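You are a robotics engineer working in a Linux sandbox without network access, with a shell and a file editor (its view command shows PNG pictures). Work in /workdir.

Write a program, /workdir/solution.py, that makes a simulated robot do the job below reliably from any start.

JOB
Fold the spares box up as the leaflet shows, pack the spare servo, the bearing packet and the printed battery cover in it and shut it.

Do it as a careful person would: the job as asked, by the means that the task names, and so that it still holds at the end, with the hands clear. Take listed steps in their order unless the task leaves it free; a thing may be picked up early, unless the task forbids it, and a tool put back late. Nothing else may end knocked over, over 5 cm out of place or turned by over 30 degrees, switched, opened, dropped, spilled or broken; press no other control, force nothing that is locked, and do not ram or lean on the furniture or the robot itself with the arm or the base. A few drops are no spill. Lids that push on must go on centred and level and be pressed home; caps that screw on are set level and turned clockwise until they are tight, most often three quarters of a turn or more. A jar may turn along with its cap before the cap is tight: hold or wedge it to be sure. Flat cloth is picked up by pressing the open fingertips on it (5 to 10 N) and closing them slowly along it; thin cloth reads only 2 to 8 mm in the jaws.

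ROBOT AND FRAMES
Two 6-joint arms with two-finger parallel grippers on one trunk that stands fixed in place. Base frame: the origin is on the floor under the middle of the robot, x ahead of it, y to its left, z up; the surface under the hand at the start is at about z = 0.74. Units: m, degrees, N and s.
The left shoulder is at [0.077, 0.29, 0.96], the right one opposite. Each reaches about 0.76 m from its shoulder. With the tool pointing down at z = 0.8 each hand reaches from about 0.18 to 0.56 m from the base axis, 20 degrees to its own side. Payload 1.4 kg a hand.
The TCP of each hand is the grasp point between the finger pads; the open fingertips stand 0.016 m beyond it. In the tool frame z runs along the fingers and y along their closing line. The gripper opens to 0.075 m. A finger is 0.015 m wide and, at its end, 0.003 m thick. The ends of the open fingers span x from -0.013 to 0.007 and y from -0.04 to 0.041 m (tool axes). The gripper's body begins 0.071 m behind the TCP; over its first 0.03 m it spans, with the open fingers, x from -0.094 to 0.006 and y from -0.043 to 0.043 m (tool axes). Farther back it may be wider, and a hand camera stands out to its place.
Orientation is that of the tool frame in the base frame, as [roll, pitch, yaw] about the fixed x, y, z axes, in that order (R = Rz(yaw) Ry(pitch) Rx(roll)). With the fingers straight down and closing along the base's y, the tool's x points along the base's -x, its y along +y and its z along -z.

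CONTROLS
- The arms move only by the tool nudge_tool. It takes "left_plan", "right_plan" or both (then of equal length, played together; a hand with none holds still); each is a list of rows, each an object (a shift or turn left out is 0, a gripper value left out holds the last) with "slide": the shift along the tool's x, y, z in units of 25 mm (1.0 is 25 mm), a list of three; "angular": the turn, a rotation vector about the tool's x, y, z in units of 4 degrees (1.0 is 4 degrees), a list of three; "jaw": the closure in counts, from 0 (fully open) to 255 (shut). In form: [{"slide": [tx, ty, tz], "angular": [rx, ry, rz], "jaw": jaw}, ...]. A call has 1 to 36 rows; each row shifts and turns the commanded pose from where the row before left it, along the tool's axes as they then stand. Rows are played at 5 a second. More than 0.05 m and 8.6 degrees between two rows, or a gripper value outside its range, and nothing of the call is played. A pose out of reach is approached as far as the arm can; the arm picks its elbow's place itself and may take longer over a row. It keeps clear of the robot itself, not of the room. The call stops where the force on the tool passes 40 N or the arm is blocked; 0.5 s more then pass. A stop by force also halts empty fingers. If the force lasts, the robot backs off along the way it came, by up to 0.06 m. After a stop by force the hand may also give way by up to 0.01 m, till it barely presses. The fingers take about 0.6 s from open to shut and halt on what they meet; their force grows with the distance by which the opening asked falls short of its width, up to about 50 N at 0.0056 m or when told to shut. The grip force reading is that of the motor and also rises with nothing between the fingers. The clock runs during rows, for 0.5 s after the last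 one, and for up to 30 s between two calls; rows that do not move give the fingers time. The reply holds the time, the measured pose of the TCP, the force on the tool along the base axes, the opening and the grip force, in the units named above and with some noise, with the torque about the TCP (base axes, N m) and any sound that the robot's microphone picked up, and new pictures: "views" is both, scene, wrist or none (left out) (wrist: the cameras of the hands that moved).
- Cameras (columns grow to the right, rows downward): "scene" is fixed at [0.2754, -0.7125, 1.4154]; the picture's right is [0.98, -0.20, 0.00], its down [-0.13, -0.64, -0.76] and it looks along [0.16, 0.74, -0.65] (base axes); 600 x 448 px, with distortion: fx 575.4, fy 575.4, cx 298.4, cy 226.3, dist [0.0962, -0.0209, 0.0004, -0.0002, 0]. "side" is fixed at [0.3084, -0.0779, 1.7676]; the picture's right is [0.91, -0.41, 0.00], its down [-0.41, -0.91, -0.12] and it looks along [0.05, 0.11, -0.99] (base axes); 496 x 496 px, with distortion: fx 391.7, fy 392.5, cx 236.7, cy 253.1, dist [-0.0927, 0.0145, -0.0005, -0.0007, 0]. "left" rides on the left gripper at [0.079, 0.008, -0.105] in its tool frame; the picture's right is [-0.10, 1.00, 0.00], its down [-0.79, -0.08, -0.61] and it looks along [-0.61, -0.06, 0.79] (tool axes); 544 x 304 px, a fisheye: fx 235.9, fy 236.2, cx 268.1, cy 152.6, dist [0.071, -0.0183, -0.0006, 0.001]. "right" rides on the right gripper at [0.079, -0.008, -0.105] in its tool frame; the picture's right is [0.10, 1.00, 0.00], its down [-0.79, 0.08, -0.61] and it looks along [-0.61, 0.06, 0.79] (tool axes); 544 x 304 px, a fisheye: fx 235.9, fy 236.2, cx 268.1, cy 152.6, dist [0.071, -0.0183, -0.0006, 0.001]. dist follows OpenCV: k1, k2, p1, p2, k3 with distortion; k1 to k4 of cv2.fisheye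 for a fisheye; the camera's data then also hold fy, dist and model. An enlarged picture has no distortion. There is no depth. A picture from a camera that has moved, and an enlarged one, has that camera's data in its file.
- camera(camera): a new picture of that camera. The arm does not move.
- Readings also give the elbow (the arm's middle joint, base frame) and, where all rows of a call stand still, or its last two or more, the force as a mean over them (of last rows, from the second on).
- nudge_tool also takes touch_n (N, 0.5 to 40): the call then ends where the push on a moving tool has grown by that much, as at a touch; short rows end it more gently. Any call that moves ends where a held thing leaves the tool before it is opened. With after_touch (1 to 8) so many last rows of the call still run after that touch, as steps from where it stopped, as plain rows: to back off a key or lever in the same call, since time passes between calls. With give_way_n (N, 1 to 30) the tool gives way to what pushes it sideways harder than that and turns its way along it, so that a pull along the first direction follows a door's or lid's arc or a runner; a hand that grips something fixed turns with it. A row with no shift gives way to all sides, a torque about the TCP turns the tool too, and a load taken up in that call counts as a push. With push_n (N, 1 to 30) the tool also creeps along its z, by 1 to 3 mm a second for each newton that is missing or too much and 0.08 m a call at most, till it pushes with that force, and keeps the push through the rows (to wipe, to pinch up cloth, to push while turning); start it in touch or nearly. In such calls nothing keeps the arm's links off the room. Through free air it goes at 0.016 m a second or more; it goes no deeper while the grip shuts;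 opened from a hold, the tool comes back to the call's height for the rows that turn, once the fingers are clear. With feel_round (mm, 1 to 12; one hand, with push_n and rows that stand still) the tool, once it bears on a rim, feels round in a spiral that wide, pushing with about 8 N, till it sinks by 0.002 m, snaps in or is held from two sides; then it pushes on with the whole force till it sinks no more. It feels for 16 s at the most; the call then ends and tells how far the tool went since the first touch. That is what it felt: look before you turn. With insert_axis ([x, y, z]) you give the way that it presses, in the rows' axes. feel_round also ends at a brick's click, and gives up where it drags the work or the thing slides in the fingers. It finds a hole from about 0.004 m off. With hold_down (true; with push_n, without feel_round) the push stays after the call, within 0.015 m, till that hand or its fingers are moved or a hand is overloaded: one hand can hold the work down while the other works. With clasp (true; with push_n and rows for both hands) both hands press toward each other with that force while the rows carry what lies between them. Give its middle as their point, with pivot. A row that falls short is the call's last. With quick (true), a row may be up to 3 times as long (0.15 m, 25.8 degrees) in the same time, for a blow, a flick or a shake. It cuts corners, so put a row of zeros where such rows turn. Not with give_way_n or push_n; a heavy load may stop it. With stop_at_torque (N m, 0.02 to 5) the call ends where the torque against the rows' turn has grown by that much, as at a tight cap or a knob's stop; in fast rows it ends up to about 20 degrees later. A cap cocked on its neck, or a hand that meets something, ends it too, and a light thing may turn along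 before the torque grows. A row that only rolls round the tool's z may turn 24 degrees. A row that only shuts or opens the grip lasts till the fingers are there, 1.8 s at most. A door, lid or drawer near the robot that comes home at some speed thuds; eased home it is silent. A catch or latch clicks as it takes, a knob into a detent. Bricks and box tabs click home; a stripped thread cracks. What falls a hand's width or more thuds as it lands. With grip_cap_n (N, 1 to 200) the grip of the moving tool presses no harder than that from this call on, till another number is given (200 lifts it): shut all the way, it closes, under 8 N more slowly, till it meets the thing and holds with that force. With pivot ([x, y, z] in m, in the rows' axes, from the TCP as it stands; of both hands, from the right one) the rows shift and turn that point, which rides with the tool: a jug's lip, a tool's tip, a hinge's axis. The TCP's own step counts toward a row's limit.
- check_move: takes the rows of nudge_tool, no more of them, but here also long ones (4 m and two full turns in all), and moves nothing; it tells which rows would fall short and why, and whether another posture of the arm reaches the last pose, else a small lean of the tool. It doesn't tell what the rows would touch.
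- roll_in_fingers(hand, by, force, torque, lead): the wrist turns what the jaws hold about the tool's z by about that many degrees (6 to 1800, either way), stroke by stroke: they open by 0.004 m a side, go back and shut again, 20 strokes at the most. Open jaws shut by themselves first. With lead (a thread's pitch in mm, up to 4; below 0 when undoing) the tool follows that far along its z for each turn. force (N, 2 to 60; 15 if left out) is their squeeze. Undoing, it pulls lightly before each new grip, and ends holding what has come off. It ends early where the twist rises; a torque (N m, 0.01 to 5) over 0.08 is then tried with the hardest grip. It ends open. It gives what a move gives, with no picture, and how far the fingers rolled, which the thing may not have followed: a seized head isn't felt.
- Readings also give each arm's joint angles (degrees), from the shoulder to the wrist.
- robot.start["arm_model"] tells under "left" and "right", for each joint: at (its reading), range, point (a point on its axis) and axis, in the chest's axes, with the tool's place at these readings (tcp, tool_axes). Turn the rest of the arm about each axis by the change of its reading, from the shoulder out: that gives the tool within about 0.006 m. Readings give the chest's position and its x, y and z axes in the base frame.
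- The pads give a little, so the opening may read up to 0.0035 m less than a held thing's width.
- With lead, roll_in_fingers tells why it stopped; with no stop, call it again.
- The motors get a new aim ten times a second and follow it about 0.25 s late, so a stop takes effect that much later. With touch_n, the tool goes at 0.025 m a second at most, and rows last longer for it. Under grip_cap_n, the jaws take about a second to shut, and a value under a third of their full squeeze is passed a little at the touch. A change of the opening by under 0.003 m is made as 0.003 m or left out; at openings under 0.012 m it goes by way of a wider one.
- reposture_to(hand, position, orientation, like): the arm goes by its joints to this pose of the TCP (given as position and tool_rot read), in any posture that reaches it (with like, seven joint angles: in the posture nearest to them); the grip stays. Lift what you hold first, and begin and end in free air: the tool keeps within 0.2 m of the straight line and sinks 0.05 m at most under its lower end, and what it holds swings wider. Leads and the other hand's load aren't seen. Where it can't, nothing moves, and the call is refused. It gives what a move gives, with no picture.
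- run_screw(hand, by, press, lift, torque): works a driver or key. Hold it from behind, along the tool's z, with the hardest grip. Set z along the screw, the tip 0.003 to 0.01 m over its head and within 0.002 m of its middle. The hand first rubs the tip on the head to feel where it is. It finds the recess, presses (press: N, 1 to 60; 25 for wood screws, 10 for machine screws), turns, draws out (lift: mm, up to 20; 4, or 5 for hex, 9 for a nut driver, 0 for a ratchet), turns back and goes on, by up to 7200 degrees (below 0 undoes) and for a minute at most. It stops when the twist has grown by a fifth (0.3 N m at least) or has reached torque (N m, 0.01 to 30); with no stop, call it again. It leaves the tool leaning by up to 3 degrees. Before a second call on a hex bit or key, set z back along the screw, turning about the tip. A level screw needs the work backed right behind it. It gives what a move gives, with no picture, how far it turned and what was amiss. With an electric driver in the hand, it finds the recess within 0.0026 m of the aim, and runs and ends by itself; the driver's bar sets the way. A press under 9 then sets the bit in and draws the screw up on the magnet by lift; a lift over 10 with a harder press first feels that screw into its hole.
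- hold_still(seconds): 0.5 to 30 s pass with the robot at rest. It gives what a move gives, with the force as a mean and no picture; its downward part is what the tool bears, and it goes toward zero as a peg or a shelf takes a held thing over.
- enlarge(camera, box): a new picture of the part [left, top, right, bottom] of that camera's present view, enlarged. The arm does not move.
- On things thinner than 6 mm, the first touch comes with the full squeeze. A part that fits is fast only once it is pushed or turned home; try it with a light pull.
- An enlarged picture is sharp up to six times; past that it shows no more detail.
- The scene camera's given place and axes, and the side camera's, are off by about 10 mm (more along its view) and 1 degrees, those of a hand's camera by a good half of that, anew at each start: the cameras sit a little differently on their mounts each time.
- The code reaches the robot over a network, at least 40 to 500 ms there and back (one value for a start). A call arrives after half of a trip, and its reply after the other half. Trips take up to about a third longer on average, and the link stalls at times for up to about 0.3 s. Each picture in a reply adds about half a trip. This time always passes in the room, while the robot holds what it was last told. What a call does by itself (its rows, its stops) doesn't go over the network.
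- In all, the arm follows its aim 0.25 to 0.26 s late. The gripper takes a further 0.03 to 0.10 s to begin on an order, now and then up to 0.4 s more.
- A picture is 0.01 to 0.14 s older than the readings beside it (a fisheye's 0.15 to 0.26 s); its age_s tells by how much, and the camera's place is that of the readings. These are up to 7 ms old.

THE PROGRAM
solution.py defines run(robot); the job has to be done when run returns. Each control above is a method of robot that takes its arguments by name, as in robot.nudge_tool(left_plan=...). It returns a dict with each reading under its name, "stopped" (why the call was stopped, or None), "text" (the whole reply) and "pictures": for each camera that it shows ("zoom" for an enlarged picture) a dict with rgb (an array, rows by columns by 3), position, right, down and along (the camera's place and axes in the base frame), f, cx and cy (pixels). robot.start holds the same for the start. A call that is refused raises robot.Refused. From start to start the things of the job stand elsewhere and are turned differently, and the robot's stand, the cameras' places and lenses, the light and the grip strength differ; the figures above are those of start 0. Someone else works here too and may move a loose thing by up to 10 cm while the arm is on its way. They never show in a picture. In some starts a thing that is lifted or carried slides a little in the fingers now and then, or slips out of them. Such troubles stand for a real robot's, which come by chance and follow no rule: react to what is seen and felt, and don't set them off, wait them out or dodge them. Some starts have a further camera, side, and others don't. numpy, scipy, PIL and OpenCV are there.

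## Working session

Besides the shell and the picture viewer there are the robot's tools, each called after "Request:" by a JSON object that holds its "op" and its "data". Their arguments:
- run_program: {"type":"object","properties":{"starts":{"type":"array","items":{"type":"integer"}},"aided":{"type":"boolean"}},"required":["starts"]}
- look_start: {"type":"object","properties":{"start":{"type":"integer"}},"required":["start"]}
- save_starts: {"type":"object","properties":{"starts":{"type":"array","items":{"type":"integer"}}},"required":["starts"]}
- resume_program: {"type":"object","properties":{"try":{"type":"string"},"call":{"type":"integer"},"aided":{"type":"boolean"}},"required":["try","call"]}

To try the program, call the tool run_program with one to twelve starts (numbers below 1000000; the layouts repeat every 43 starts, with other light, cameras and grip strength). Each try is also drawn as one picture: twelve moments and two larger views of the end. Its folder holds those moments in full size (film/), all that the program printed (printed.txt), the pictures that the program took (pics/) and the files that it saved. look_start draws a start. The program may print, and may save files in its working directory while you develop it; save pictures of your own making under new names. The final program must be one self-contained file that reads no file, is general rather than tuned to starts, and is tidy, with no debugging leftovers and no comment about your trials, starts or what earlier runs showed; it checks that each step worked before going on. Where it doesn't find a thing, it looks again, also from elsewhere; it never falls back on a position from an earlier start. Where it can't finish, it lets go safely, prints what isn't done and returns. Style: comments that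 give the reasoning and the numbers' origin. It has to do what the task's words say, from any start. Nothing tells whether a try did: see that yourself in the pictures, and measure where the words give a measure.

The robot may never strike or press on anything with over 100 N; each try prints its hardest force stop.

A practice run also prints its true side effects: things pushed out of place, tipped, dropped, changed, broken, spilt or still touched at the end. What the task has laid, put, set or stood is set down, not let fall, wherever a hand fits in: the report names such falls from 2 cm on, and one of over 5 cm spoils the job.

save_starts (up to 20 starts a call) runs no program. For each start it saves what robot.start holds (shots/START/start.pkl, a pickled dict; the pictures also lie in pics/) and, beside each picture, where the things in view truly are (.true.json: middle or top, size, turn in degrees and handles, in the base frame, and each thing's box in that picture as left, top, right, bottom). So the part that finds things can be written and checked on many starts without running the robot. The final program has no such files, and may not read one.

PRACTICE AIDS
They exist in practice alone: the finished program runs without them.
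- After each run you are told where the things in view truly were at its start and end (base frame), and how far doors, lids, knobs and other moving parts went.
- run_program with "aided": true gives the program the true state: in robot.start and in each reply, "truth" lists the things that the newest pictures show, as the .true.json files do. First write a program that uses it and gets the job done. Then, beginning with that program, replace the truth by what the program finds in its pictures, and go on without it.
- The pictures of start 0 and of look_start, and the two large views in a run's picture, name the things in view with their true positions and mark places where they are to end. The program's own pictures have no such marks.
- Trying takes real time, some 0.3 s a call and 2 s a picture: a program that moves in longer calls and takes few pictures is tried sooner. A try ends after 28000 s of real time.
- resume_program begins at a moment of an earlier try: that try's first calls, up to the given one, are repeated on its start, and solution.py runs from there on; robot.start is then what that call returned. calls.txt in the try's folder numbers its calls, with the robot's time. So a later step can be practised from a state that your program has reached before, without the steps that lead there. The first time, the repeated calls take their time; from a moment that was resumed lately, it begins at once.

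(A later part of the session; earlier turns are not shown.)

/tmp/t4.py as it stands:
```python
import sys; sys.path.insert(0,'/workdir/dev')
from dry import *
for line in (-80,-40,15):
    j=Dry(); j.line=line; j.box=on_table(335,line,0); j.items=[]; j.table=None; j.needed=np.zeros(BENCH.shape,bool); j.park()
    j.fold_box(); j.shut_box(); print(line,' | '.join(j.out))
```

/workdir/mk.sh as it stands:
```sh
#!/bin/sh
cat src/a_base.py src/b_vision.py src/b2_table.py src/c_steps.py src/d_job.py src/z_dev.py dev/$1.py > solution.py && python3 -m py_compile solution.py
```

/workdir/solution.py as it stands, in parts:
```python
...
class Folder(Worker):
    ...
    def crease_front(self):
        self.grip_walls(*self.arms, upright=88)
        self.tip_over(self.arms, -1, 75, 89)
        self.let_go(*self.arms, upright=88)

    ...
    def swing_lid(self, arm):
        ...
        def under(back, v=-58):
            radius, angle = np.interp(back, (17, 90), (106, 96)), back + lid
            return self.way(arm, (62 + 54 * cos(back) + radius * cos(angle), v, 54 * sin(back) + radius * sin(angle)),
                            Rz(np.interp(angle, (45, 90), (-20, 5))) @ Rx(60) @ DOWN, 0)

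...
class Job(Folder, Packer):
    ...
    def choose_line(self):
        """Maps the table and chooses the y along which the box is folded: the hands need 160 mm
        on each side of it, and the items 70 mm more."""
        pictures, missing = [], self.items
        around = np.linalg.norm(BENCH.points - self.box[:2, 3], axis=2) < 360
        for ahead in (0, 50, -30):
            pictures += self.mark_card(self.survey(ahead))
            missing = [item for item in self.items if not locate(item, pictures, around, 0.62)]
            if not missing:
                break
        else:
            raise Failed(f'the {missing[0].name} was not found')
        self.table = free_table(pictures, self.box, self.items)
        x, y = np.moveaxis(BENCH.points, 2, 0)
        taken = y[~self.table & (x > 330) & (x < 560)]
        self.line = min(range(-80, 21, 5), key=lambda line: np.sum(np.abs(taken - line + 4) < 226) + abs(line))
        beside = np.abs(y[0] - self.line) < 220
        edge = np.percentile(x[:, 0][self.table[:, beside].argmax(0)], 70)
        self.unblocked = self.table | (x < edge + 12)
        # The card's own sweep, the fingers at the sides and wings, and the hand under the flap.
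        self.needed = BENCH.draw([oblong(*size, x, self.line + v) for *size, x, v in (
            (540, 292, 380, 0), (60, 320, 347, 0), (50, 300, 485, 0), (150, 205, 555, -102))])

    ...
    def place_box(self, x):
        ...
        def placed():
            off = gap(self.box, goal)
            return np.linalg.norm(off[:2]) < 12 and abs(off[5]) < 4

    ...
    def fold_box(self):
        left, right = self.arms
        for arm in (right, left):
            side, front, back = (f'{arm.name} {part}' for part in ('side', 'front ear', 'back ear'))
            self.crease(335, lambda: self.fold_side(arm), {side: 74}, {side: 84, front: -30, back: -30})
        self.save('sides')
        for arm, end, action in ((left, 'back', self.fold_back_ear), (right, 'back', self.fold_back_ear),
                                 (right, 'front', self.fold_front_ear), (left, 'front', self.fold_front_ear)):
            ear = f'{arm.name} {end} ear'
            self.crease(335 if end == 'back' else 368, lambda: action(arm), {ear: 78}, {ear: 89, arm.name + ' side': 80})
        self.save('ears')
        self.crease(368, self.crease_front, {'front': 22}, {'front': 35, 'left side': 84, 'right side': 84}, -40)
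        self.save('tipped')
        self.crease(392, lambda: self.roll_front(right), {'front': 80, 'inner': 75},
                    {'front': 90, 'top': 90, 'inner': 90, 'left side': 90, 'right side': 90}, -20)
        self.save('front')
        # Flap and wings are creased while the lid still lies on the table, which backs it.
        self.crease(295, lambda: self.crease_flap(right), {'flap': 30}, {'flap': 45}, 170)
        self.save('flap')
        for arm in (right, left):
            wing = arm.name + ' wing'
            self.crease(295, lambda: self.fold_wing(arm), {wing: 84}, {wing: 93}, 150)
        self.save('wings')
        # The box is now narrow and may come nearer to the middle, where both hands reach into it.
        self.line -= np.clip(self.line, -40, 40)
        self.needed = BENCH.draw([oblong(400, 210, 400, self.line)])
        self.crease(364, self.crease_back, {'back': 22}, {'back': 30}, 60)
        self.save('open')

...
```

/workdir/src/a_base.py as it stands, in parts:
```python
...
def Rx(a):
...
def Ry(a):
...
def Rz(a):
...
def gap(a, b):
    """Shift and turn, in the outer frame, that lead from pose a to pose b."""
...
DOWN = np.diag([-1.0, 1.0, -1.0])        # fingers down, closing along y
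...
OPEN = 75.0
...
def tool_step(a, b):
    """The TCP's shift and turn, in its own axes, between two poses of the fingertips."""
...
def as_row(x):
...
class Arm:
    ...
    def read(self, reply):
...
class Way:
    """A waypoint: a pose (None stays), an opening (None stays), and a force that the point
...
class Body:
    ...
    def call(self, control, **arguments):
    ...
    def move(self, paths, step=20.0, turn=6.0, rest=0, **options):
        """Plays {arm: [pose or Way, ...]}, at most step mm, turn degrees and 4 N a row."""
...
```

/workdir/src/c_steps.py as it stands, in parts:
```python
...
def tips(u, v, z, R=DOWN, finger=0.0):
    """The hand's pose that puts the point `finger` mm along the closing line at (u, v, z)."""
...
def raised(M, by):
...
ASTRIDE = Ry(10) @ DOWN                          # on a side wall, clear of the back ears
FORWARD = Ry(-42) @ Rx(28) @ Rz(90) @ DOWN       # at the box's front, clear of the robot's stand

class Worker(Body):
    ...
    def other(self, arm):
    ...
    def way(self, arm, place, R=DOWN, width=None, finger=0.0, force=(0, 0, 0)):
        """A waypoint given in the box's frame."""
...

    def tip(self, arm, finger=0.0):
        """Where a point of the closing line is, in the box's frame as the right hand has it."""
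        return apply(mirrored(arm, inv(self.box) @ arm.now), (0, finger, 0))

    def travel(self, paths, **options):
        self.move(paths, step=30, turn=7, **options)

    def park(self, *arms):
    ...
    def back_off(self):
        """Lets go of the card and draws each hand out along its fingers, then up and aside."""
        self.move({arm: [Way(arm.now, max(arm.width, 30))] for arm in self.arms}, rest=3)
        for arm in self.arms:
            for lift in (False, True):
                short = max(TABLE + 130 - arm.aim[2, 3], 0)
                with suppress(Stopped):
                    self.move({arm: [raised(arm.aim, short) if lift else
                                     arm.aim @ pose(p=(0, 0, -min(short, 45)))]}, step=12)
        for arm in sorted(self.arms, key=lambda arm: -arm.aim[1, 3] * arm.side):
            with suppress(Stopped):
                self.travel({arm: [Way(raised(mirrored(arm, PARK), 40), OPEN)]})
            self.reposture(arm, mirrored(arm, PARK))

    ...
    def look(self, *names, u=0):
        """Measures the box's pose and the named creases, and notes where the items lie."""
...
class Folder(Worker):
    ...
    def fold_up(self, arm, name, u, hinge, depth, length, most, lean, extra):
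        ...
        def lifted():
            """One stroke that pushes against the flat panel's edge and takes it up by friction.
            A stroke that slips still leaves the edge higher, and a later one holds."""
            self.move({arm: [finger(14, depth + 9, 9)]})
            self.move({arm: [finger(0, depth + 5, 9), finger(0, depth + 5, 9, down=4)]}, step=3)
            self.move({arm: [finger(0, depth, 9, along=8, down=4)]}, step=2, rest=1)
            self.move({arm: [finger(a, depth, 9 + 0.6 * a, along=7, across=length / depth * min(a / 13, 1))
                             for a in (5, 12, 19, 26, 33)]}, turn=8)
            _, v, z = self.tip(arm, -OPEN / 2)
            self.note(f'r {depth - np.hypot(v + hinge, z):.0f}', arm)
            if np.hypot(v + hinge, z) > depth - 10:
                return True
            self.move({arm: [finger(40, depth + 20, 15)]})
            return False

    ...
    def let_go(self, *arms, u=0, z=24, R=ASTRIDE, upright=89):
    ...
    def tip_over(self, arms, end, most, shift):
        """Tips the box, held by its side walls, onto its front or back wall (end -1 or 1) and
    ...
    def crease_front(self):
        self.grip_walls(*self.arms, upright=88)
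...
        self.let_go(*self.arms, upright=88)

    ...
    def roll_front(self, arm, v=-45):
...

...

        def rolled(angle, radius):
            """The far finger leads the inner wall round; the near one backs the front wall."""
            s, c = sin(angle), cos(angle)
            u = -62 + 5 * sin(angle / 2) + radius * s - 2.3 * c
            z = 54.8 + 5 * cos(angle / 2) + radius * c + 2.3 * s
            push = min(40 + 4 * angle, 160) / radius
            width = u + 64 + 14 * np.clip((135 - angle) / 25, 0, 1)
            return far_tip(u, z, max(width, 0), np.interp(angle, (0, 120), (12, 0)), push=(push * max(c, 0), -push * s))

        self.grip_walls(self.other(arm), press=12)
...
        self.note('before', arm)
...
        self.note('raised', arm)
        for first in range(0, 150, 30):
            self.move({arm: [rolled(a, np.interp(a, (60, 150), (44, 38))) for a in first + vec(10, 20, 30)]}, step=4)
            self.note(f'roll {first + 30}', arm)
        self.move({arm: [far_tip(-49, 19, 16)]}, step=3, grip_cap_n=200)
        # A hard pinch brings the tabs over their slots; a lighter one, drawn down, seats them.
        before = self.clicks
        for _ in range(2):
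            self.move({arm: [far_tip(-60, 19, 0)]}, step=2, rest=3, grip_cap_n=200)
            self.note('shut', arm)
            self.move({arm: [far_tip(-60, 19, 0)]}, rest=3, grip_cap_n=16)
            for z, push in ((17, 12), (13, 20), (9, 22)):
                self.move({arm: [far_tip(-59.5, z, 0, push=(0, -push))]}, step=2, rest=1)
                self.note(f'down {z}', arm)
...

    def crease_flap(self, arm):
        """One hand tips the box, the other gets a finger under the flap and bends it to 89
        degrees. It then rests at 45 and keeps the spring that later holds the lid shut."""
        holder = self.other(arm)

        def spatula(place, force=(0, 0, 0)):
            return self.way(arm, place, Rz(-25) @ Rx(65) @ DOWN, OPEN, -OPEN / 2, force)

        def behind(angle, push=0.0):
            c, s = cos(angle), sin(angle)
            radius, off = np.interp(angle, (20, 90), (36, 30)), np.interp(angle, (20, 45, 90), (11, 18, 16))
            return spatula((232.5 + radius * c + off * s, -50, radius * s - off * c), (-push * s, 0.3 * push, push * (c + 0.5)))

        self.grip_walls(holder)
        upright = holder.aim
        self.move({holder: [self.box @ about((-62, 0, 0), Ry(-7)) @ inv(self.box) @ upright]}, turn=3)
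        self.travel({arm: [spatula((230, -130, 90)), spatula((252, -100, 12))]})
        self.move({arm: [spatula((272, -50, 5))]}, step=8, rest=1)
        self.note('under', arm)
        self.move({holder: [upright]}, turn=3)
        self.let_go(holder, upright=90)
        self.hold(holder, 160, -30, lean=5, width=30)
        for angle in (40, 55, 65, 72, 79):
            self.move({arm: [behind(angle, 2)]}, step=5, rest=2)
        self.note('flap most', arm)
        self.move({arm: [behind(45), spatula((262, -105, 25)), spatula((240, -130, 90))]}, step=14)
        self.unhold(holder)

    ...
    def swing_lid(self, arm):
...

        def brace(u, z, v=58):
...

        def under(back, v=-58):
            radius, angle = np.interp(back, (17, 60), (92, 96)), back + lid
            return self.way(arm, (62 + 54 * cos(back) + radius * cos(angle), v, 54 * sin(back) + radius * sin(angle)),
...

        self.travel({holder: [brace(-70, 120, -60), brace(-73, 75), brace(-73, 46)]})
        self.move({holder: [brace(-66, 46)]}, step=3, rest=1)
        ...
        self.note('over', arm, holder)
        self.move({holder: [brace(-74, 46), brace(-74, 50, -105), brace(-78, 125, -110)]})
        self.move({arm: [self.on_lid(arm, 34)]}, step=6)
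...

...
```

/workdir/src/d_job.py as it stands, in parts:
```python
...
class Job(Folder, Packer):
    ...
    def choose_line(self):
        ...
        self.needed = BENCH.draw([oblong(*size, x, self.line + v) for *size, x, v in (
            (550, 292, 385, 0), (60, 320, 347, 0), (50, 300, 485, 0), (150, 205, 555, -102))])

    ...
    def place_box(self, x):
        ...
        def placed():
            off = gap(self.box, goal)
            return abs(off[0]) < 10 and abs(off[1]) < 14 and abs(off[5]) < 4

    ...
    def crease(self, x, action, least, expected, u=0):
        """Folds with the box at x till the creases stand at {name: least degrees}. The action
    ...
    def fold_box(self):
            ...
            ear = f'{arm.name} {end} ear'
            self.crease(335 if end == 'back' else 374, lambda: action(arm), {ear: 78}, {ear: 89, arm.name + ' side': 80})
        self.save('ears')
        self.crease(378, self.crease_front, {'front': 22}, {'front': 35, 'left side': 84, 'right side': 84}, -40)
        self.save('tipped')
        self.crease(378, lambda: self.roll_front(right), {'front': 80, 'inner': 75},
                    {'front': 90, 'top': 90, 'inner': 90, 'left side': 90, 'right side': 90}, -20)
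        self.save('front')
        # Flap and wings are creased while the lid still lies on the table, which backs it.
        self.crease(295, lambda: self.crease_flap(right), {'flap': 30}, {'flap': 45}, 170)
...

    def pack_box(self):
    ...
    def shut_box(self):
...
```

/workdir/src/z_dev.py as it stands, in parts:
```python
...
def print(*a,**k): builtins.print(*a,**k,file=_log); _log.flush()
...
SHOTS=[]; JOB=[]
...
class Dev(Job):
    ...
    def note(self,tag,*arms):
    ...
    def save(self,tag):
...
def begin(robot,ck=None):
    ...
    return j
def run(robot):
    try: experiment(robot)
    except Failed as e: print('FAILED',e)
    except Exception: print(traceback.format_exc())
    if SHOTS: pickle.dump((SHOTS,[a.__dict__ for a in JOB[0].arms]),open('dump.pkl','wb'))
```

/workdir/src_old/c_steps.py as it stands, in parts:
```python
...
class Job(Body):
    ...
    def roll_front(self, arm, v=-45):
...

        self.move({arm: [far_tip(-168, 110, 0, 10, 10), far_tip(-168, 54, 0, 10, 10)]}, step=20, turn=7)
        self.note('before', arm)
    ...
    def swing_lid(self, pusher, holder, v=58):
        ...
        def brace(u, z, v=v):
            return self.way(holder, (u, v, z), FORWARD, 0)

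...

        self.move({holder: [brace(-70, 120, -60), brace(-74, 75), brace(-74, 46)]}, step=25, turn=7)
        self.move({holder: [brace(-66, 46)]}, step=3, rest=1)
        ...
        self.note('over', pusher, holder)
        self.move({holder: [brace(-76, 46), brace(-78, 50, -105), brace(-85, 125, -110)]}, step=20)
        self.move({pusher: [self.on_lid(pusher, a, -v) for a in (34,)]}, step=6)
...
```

```bash
cd /workdir
python3 - <<'E'
s=open('src/c_steps.py').read()
old=s[s.index("        def far_tip(u, z, width"):s.index("        def rolled(")]
s=s.replace(old,'''        def far_tip(u, z, width, lean=0, tilt=20, yaw=90, push=(0, 0)):
            R = Ry(-lean) @ Rx(tilt) @ Rz(yaw) @ DOWN
            return self.way(arm, (u, v, z), R, width, -width / 2, (push[0], 0, push[1]))

''')
old=s[s.index("        self.move({arm: [far_tip(-168, 110"):s.index("        self.note('raised'")]
s=s.replace(old,'''        # Turned, the hand would meet the robot's stand, so it turns only as the wall comes up.
        self.move({arm: [far_tip(-178, 110, 0, 0, 10, 0), far_tip(-178, 52, 0, 0, 10, 0)]}, turn=7)
        self.note('before', arm)
        self.move({arm: [far_tip(-165, 52, 0, 6, 10, 0), far_tip(-148, 66, 0, 10, 15, 0), far_tip(-120, 88, 0, 12, 20, 45, (1, 0)),
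                         far_tip(-88, 100, 0, 12, push=(1.5, 0)), rolled(0, 44)]}, step=7, turn=8)
''')
s=s.replace("FORWARD = Ry(-42) @ Rx(28) @ Rz(90) @ DOWN","FORWARD = Ry(-42) @ Rx(28) @ Rz(90) @ DOWN")
s=s.replace("return self.way(holder, (u, v, z), FORWARD, 0)","return self.way(holder, (u, v, z), Ry(-42) @ Rx(14) @ Rz(90) @ DOWN, 0)")
s=s.replace("brace(-74, 75), brace(-74, 46)]","brace(-73, 75), brace(-73, 46)]").replace("[brace(-76, 46), brace(-78, 50, -105), brace(-85, 125, -110)]","[brace(-74, 46), brace(-74, 50, -105), brace(-78, 125, -110)]")
s=s.replace("np.interp(back, (17, 90), (106, 96)), back + lid","np.interp(back, (17, 60), (92, 96)), back + lid")
s=s.replace("self.tip_over(self.arms, -1, 75, 89)","self.tip_over(self.arms, -1, 75, 457 - self.box[0, 3])")
open('src/c_steps.py','w').write(s)
s=open('src/d_job.py').read()
s=s.replace("335 if end == 'back' else 368","335 if end == 'back' else 374").replace("self.crease(368, self.crease_front","self.crease(378, self.crease_front").replace("self.crease(392, lambda","self.crease(378, lambda").replace("self.crease(364,","self.crease(378,")
s=s.replace("np.linalg.norm(off[:2]) < 12 and abs(off[5]) < 4","abs(off[0]) < 10 and abs(off[1]) < 14 and abs(off[5]) < 4")
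s=s.replace("(540, 292, 380, 0)","(550, 292, 385, 0)")
open('src/d_job.py','w').write(s)
E
python3 /tmp/t4.py
cat > dev/x20.py <<'E'
def experiment(robot):
    j=begin(robot,'/workdir/runs/064_start0/ck_tipped.pkl')
    def ok(arm,E):
        A=raised(E,80); rows=[as_row(tool_step(a,b)) for a,b in ((arm.sent,A),(A,E))]
        return 'fall short' not in robot.check_move(**{arm.name+'_plan':rows})['text']
    def least(arm,f,lo,hi):
        while hi-lo>5:
            m=(lo+hi)/2
            if ok(arm,f(m)): hi=m
            else: lo=m
        return round(hi)
    for z,lean,tilt,yaw in ((52,0,10,0),(52,6,10,0),(66,10,15,0),(77,11,18,22),(88,12,20,45),(94,12,20,70)):
        R=Ry(-lean)@Rx(tilt)@Rz(yaw)@DOWN
        print(z,lean,tilt,yaw,least(j.right,lambda x:tips(x,-45,740+z,R),130,258))
    j.fold_box(); j.pack_box(); j.shut_box(); j.call('hold_still',seconds=10); j.look(); print('DONE')
E
./mk.sh x20
```

```text
-80 [sides] | [ears] | [tipped] | [front] | [flap] | r -0:l miss0 el38 lim18 | [wings] | tipped:r miss0 el61 lim3 | view:r miss0 el61 lim3 | [open] | [shut]
-40 [sides] | [ears] | [tipped] | [front] | [flap] | [wings] | tipped:r miss3 el56 lim2 | view:r miss3 el56 lim2 | [open] | [shut]
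15 [sides] | [ears] | [tipped] | [front] | [flap] | [wings] | tipped:r miss3 el56 lim2 | view:r miss3 el56 lim2 | [open] | [shut]
```

Request:
{"op": "resume_program", "data": {"try": "064_start0", "call": 166, "aided": true}}

```text
start 0: the program ran to its end; ended at 1056 s after 265 calls; force stops 1, the hardest at 40 N; side effects: none; picture: runs/068_start0/film.png
truly, at the start (base frame, m): spares box middle [0.364, -0.033, 0.741], turned -106.0 degrees; spare servo middle [0.254, 0.191, 0.75], turned -93.0 degrees; spares box inside top [0.365, -0.034, 0.742], turned -106.0 degrees; bearing packet middle [0.397, 0.179, 0.749], turned -88.0 degrees; printed battery cover middle [0.354, -0.241, 0.749], turned -85.0 degrees; spares box left front ear middle [0.31, 0.1, 0.741], turned to -0.0 degrees (shut 90.0, open 0.0); spares box left side middle [0.395, 0.075, 0.741], turned to -0.0 degrees (shut 90.0, open 0.0); spares box right side middle [0.332, -0.142, 0.741], turned to -0.0 degrees (shut 90.0, open 0.0); spares box right front ear middle [0.247, -0.117, 0.741], turned to -0.0 degrees (shut 90.0, open 0.0); spares box front wall middle [0.278, -0.009, 0.741], turned to -0.0 degrees (shut 90.0, open 0.0); spares box wall top middle [0.25, 0.0, 0.741], turned to -0.0 degrees (shut 90.0, open 0.0); spares box inner wall middle [0.222, 0.008, 0.741], turned to -0.0 degrees (shut 90.0, open 0.0); spares box right back ear middle [0.417, -0.166, 0.741], turned to 0.0 degrees (shut 90.0, open 0.0); spares box left back ear middle [0.48, 0.05, 0.741], turned to 0.0 degrees (shut 90.0, open 0.0); spares box back wall middle [0.449, -0.058, 0.741], turned to -0.0 degrees (shut 90.0, open 0.0); orange plug middle [0.295, -0.312, 0.746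], turned -90.0 degrees
truly, at the end (base frame, m): spares box middle [0.383, 0.001, 0.741], turned -94.0 degrees; spare servo middle [0.39, 0.048, 0.752], turned -4.0 degrees; spares box inside top [0.385, 0.001, 0.742], turned -94.0 degrees; bearing packet middle [0.384, 0.0, 0.751], turned 176.0 degrees; printed battery cover middle [0.384, -0.045, 0.751], turned -94.0 degrees; orange plug middle [0.295, -0.312, 0.746], turned -90.0 degrees; red plug middle [0.385, -0.312, 0.746], turned -90.0 degrees; white tray middle [0.415, 0.355, 0.758], turned -90.0 degrees; yellow plug middle [0.25, -0.432, 0.746], turned -90.0 degrees; blue plug middle [0.34, -0.432, 0.746], turned -90.0 degrees; spares box left side middle [0.39, 0.087, 0.768], turned to 90.3 degrees (shut 90.0, open 0.0); spares box left lid wing middle [0.392, 0.082, 0.775], turned to 93.1 degrees (shut 90.0, open 0.0); spares box left front ear middle [0.328, 0.062, 0.768], turned to 89.6 degrees (shut 90.0, open 0.0); spares box right side middle [0.377, -0.085, 0.768], turned to 89.3 degrees (shut 90.0, open 0.0); spares box right lid wing middle [0.38, -0.08, 0.775], turned to 93.7 degrees (shut 90.0, open 0.0); spares box right front ear middle [0.32, -0.052, 0.768], turned to 89.6 degrees (shut 90.0, open 0.0)
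truly, parts that move: spares box left front ear turns from 90 (shut) to 0 (open) degrees: -0 at the start, -72.5 to 162.6 on the way, 89.6 at the end; spares box left side turns from 90 (shut) to 0 (open) degrees: -0 at the start, -0 to 163.1 on the way, 90.3 at the end; spares box right side turns from 90 (shut) to 0 (open) degrees: -0 at the start, -0 to 162.9 on the way, 89.3 at the end; spares box right front ear turns from 90 (shut) to 0 (open) degrees: -0 at the start, -72.2 to 163.4 on the way, 89.6 at the end; spares box front wall turns from 90 (shut) to 0 (open) degrees: -0 at the start, -0.1 to 90.4 on the way, 89.6 at the end; spares box wall top turns from 90 (shut) to 0 (open) degrees: -0 at the start, -0 to 81.3 on the way, 79.5 at the end; spares box inner wall turns from 90 (shut) to 0 (open) degrees: -0 at the start, -0 to 108.7 on the way, 99.7 at the end; spares box right back ear turns from 90 (shut) to 0 (open) degrees: 0 at the start, -75.4 to 172.1 on the way, 89.5 at the end
```

```bash
cd /workdir; ./lg 150
```

```text
# runs/068_start0
170 resumed Lbe95 Lfe86 Ls87 Rbe94 Rfe86 Rs87
52 0 10 0 174
52 6 10 0 178
66 10 15 0 182
77 11 18 22 198
88 12 20 45 206
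94 12 20 70 214
== sides 170 t=None
== ears 170 t=None
== tipped 170 t=None
174 wall fr35 Lfe89 Ls92 top1 |L[-1 84 20] lag[ 1 -1 4] w1 F[-4 3 10]
175 before |R[-179 -49 49] w0 F[ 1 0 1]
176 raised fr86 in5 Rfe89 top6 |R[-70 -49 100] w14 F[-3 -2 1]
177 roll 30 fr90 in14 top22 |R[-54 -49 94] lag[-7 3 2] w37 F[-5 -1 1]
178 roll 60 Rfe92 top50 |R[-44 -50 78] lag[-7 4 3] w56 F[0 -1 2]
179 roll 90 in22 top69 |R[-44 -50 55] lag[-4 4 4] w62 F[-1 0 2]
180 roll 120 in52 top73 |R[-48 -51 34] lag[0 5 5] w50 F[-2 -1 3]
181 roll 150 in74 top76 |R[-51 -48 21] w28 F[2 0 2]
183 shut in109 Rfe90 top72 |R[-60 -47 16] w5 F[2 1 1]
185 down 17 |R[-60 -49 15] w6 F[ 1 0 17]
186 down 13 |R[-62 -52 12] lag[1 6 1] w6 F[0 0 23]
187 down 9 in103 top77 |R[-63 -53 0] lag[2 8 9] w6 F[ 1 1 19]
190 shut |R[-59 -47 25] lag[-2 2 -6] w6 F[-5 -4 6]
192 down 17 |R[-60 -48 24] lag[-1 3 -7] w6 F[-2 -2 19]
 NOTE 193 stopped in row 3 (right hand): the force on the tool passed its limit at 40 N (the reading 
 BACK OFF ['<lambda>', 'roll_front'] stopped in row 3 (right hand):
204 LOOK
== front 204 t=567.2
208 wall in99 top80 |R[ -3 -85 22] w1 F[-3 -2 0]
212 LOOK Rs90 db[ 3 -3 -1]
216 wall |L[-2 85 23] w1 F[-2 2 0]
219 under bk-2 db[-2 2 0] t7 |R[279 -36 40] w75 F[-2 -1 2]
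224 hold bk0 fl31 |L[155 34 -2] lag[ 5 -4 2] w30 F[0 1 26]
229 flap most fl82 |R[260 -37 57] lag[1 2 4] w75 F[ 4 -2 -3]
235 LOOK
== flap 235 t=642.2
238 hold fl41 |L[163 45 -1] lag[ 7 -5 1] w57 F[ 2 0 25]
243 r 17 Rw3 |R[177 -59 51] lag[ 5 -30 -7] w75 F[2 1 0]
248 r 12 Rw46 |R[180 -75 44] lag[ 2 -14 -1] w75 F[0 -3 0]
253 r 24 Rw58 |R[177 -61 41] lag[ 5 -27 3] w75 F[ 4 0 -3]
258 r 23 |R[176 -61 41] lag[ 5 -27 2] w75 F[ 3 0 -3]
263 r 24 Lw1 |R[176 -61 41] lag[ 5 -27 3] w75 F[ 4 0 -3]
268 r 24 |R[177 -61 41] lag[ 5 -27 3] w75 F[ 4 0 -2]
275 LOOK
278 hold Rw31 |L[163 44 0] lag[ 7 -4 0] w55 F[ 4 0 26]
281 most Rw172 |R[179 -34 8] w20 F[-3 -2 10]
282 folded Rw94 |R[182 -94 93] w75 F[-1 0 -1]
287 LOOK
290 hold |R[159 -46 -4] lag[11 6 4] w57 F[0 -1 26]
295 r 7 Lw34 |L[181 82 42] lag[1 6 2] w74 F[5 3 0]
296 most Lw172 |L[179 33 9] w20 F[-3 2 7]
297 folded Lw93 |L[179 95 95] w75 F[ 1 0 -1]
302 LOOK
== wings 302 t=809.3
306 wall |R[ -2 -86 23] w1 F[-2 -2 0]
310 LOOK
314 wall db[0 3 0] |L[17 84 28] w1 F[-1 1 1]
 REACH 315 left miss 4 elbow 57 q[27 66 57 85 73 26]
315 tipped bk84 db[-58 -3 1] t84 |L[26 87 49] lag[-5 2 -5] w1 F[-1 1 5]
 REACH 316 left miss 4 elbow 57 q[ 45 28 140 -31 122 33]
319 LOOK db[3 3 0]
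== open 319 t=854.1
322 cover [ 364 -235] 6 s0.89 e[0 -2]-1
326 grip |R[ -22 -239 2] w44 F[-1 0 2]
330 set down bk31 |R[ 1 -46 9] w44 F[1 1 1]
335 cover [390 -42] 2 s0.73 e[3 1]0
338 servo [252 198] -96 s0.77 e[-3 1]-4
342 grip |L[-131 197 2] w41 F[ 0 -1 1]
346 set down |L[ 2 48 9] w41 F[ 0 -1 0]
351 servo [389 47] 2 s0.69 e[ 4 -3]1
354 packet [400 189] 93 s0.94 e[1 1]-0
358 grip |L[ 17 185 3] w56 F[0 0 1]
362 set down |L[ 1 -2 7] w56 F[ 2 -2 4]
368 packet [388 -1] 0 s0.82 e[ 5 -3]-0
371 LOOK
== packed 371 t=961.1
373 held |L[-67 -57 43] w0 F[-1 1 0]
376 chain bk75 lid5 db[-2 6 2] |R[103 -68 142] w0 F[ 2 1 -2] |L[-66 -60 44] w0 F[0 -1 1]
377 over bk90 lid55 db[-2 7 2] |R[ -4 -66 105] lag[1 1 7] w0 F[ 6 0 -1] |L[-66 -62 43] w0 F[-1 1 0]
379 down lid58 db[-2 6 2] |R[ -7 -65 101] lag[0 1 6] w0 F[2 0 1]
381 touch r29 off7 end[-83 101] P[-69 112] Q[-42 136] fl48 db[-2 6 2]
384 backed r29 off6 end[-83 92] P[-69 104] Q[-42 128] lid63 fl51 db[-2 7 2]
385 31 75 r27 off5 end[-77 73] P[-66 90] Q[-39 113] bk87 lid68 fl66 db[-1 7 2]
386 31 92 r26 off4 end[-67 64] P[-59 84] Q[-32 107] fl82 db[-1 8 1]
387 30 103 r25 off3 end[-56 59] P[-52 80] Q[-25 104] fl96 db[-1 8 1]
388 27 106 r26 off2 end[-48 59] P[-47 80] Q[-22 102] fl105 db[-2 8 1]
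389 23 101 r20 off3 end[-44 48] P[-48 75] Q[-28 93] lid74 fl111 Rbe89 db[-1 8 1]
391 on lid r9 off3 end[-55 36] P[-53 74] Q[-34 92] lid80 fl95 db[ 7 6 -3]
392 released r-34 off58 end[-56 35] P[-103 123] Q[-83 140] db[ 7 6 -3]
393 pressed r-66 off52 end[-55 8] P[-103 122] Q[-83 140] lid92 fl88 db[ 7 6 -3]
398 LOOK db[ 7 6 -3]
== shut 398 t=1038.9
401 LOOK
DONE
```

```bash
cd /workdir; for r in 036 037 038; do echo "# $r"; grep -E "roll 1[25]0|shut|down|NOTE|end|lock" runs/${r}_start6/log.txt | sed -e "s/ [LR][a-z]*?\?=[-0-9]*//g" -e "s/  */ /g" -e "s/\.\([] ]\)/\1/g" | cut -c1-170; done; sed -n '251,270p' src_old/c_steps.py; python3 mont.py /tmp/a.png 2 1.0 runs/068_start0/film/11*.png $(ls runs/068_start0/pics/*right.png | sed -n 2p)
```

```text
# 036
147 roll 120 fr=89 in=24 top=99 | dbox[0 0 0] z0 t0 | R[-44.6 -45.1 35.1] lag[ 1 0 4 0 -0 -0] w45 g0 F[-1 -1 2]
148 roll 150 fr=89 in=48 top=100 | dbox[0 0 0] z0 t0 | R[-50.5 -43.4 22.8] lag[ 1 -2 1 -0 -0 0] w28 g0 F[ 1 -1 3]
150 shut fr=89 in=70 top=95 | dbox[0 0 0] z0 t0 | R[-55.2 -43 23.3] lag[-4 -2 3 -1 1 -0] w15 g10 F[3 2 0]
151 down 24 fr=89 in=70 top=95 | dbox[0 0 0] z0 t0 | R[-56.9 -42.9 21.6] lag[-3 -2 2 -0 1 -0] w15 g9 F[3 0 5]
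152 down 20 fr=89 in=70 top=95 | dbox[ 0 0 -0.3] z0 t0 | R[-57.9 -44.1 19.9] lag[-1 -1 0 0 1 -0] w15 g9 F[ 1 0 16]
153 down 15 fr=89 in=71 top=95 | dbox[ 0 0 -0.3] z0 t0 | R[-58.4 -44.1 16.9] lag[-1 -1 -2 0 1 -0] w15 g11 F[-0 -1 20]
154 down 10 fr=89 in=71 top=95 | dbox[ 0 0 -0.3] z0 t0 | R[-59.5 -45.1 13.7] lag[ 0 -0 -4 0 1 -0] w16 g13 F[-1 -2 23]
161 end fr?=50 in=40 top?=56 | dbox[-1 1 0] z0 t0
# 037
147 roll 120 fr=78 in=27 top=81 | dbox[0 0 0] z0 t0 | R[-54.6 -45.3 52.8] lag[ 5 0 -7 -0 -1 -0] w33 g4 F[-3 -3 11]
148 roll 150 fr=79 in=40 top=72 | dbox[ 1 -0 0] z0 t0 | R[-59.5 -43.8 52 ] lag[ 7 -1 -22 -0 -2 0] w26 g7 F[-1 -4 21]
150 shut4 fr=90 in=82 top=64 | dbox[ 1 -0 0] z0 t0 | R[-58.1 -42.9 53.3] lag[ -3 -2 -32 -1 -0 1] w6 g11 F[-2 -5 23]
151 shut fr=90 in=81 top=64 | dbox[ 1 -0 0] z0 t0 | R[-58 -42.7 53.2] lag[ -3 -2 -32 -1 -0 1] w6 g12 F[-2 -6 23]
158 end fr?=52 in=46 top?=46 | dbox[0 1 0] z0 t0
# 038
147 roll 120 fr=88 in=34 top=90 | dbox[0 0 0] z0 t0 | R[-48.1 -46.1 35.4] lag[ 1 1 4 0 -0 0] w50 g0 F[-2 -2 2]
148 roll 150 fr=90 in=46 top=101 | dbox[ 0 0 -0.3] z0 t0 | R[-50.5 -43.6 23.9] lag[ 1 -2 0 -0 -0 0] w27 g0 F[ 1 -1 3]
150 shut fr=90 in=107 top=73 | dbox[0 0 0] z0 t0 | R[-60.1 -43.2 22 ] lag[ 0 -2 -3 -0 0 -0] w6 g52 F[2 0 3]
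152 down 17 fr=90 in=105 top=76 | dbox[0 0 0] z0 t0 | R[-61.3 -44.2 19.8] lag[ 2 -1 -3 0 0 0] w6 g15 F[ 1 0 16]
 NOTE 153 None ['heard: click, click']
153 down 13 fr=90 in=92 top=88 | dbox[0 0 0] z0 t0 | R[-63.7 -45.4 14.6] lag[ 4 0 -2 0 -0 0] w6 g17 F[-0 -1 23]
154 down 9 fr=90 in=92 top=89 | dbox[0 0 0] z0 t0 | R[-64.6 -45.4 6.4] lag[ 5 0 3 0 -1 0] w6 g17 F[-0 1 22]
161 end fr?=90 in?=89 top=90 | dbox[-2 1 -0.3] z0 t0
            self.note(f'roll {first + 30}', arm)
        self.move({arm: [far_tip(-49, 19, 16)]}, step=3, grip_cap_n=200)
        self.note('near', arm)
        self.move({arm: [far_tip(-60, 19, 0)]}, step=2, rest=3)
        self.note('shut', arm)
        self.move({arm: [far_tip(-60, 19, 0)]}, rest=3, grip_cap_n=16)
        self.note('light', arm)
        for z, f in ((17, 12), (13, 20), (9, 22)):
            self.move({arm: [far_tip(-59.5, z, 0, push=(0, -f))]}, step=2, rest=1)
            self.note(f'down {z}', arm)
        self.move({arm: [far_tip(-59.5, 12, 0)]})
        self.move({arm: [Way(width=30), Way(width=30), Way(width=30)]})
        self.note('open', arm)
        self.rise(arm, height=90)

    def carry(self, arm, goal):
        """Slides the box, held by a side wall, to a new place."""
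        self.move({arm: [goal @ inv(self.box) @ arm.aim]}, step=8, turn=3, rest=1)
        self.box = goal
```

View /tmp/a.png

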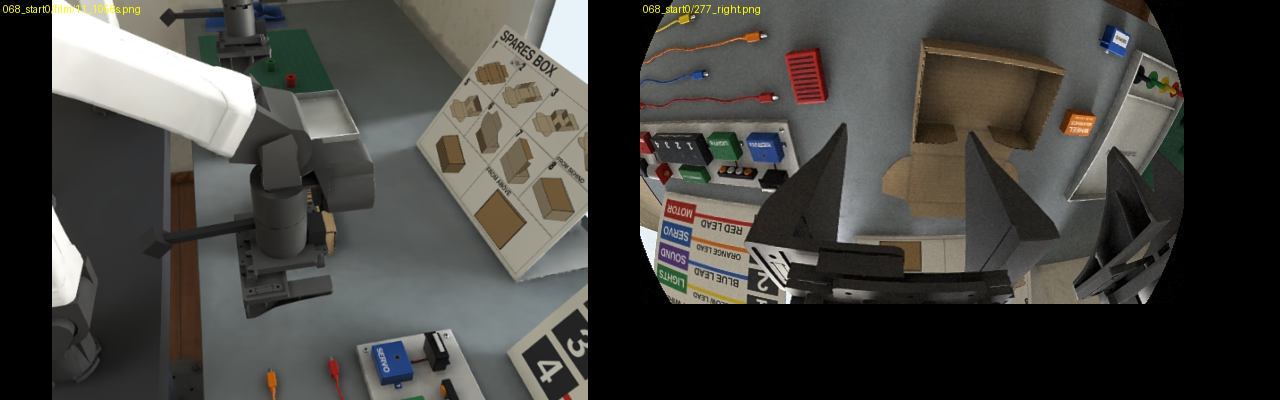

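```bash
cd /workdir
python3 - <<'E'
s=open('src/c_steps.py').read()
old=s[s.index("        # A hard pinch brings the tabs over"):s.index("    def crease_flap(")]
s=s.replace(old,'''        # A hard pinch brings the tabs over their slots; a light one then holds them there.
        self.move({arm: [far_tip(-60, 19, 0)]}, step=2, rest=3)
        self.note('shut', arm)
        self.let_go(self.other(arm))
        self.move({arm: [Way(arm.now, 0, (0, 0, -10))]}, rest=2, grip_cap_n=12)
        self.note('light', arm)
        self.seat_tabs(self.other(arm))
        self.move({arm: [Way(arm.now, 0), Way(width=30)]}, rest=2)
        self.move({arm: [raised(arm.aim, 80)]})
        self.park()

    def seat_tabs(self, arm):
        """Presses on the front wall's rolled edge, which drives the tabs home."""

        def above(z, v=-55, press=0):
            return self.way(arm, (-62, v, z), Rx(28) @ DOWN, 0, force=(0, 0, -press))

        self.travel({arm: [above(100), above(64)]})
        self.move({arm: [above(56), above(56, press=21)]}, step=3, rest=2)
        self.note('seated', arm)
        self.move({arm: [above(58), above(105, -85)]})

''')
old=s[s.index("            _, v, z = self.tip(arm, -OPEN / 2)"):s.index("                return True\n")]
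s=s.replace(old,'''            self.note('stroke', arm)
            # Slipped off, the finger follows its 7 N some 28 mm; on the edge, 7 to 17 mm.
            if np.linalg.norm(gap(arm.now, arm.aim)[:3]) < 22:
''')
old=s[s.index("    def tip(self, arm, finger=0.0):"):s.index("    def travel(")]
s=s.replace(old,'')
open('src/c_steps.py','w').write(s)
s=open('src/d_job.py').read()
s=s.replace("        self.save('front')\n","""        for arm in self.arms:
            if self.clicks < 2:          # each of the two tabs clicks as it goes home
                self.seat_tabs(arm)
                self.park(arm)
        self.save('front')
""")
open('src/d_job.py','w').write(s)
s=open('src/z_dev.py').read()
s=s.replace("def run(robot):\n    try: experiment(robot)","def run(robot):\n    t0=time.time()\n    try: experiment(robot)").replace("    if SHOTS: pickle.dump","    print('real',round(time.time()-t0))\n    if SHOTS: pickle.dump")
open('src/z_dev.py','w').write(s)
E
cat > lp <<'E'
#!/bin/sh
# problems only: ./lp [context] [run number]
n=${2:-$(ls -d runs/* | tail -1 | sed 's/runs\///;s/_.*//')}
for x in runs/${n}_*; do echo "# $x $(grep -c stroke $x/log.txt) strokes, $(grep -c LOOK $x/log.txt) looks, $(grep '^==' $x/log.txt | awk '{printf "%s:%s ",$2,$3}')"
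sed -e "s/  */ /g" -e "s/\.\([] ]\)/\1/g" -e "s/-0\([] ]\)/0\1/g" -e 's/\[ /[/g' $x/log.txt | grep -E -B${1:-1} "NOTE|BACK|FAILED|DONE|Error|REACH.*miss ([5-9]|[0-9][0-9])|^real" | grep -v '^--' | cut -c1-150 | head -${3:-24}; done
E
chmod +x lp; python3 /tmp/t4.py; ./mk.sh x17
```

```text
-80 [sides] | [ears] | [tipped] | [front] | [flap] | stroke:l miss0 el38 lim18 | [wings] | tipped:r miss0 el61 lim3 | view:r miss0 el61 lim3 | [open] | [shut]
-40 [sides] | [ears] | [tipped] | [front] | [flap] | [wings] | tipped:r miss3 el56 lim2 | view:r miss3 el56 lim2 | [open] | [shut]
15 [sides] | [ears] | [tipped] | [front] | [flap] | [wings] | tipped:r miss3 el56 lim2 | view:r miss3 el56 lim2 | [open] | [shut]
```

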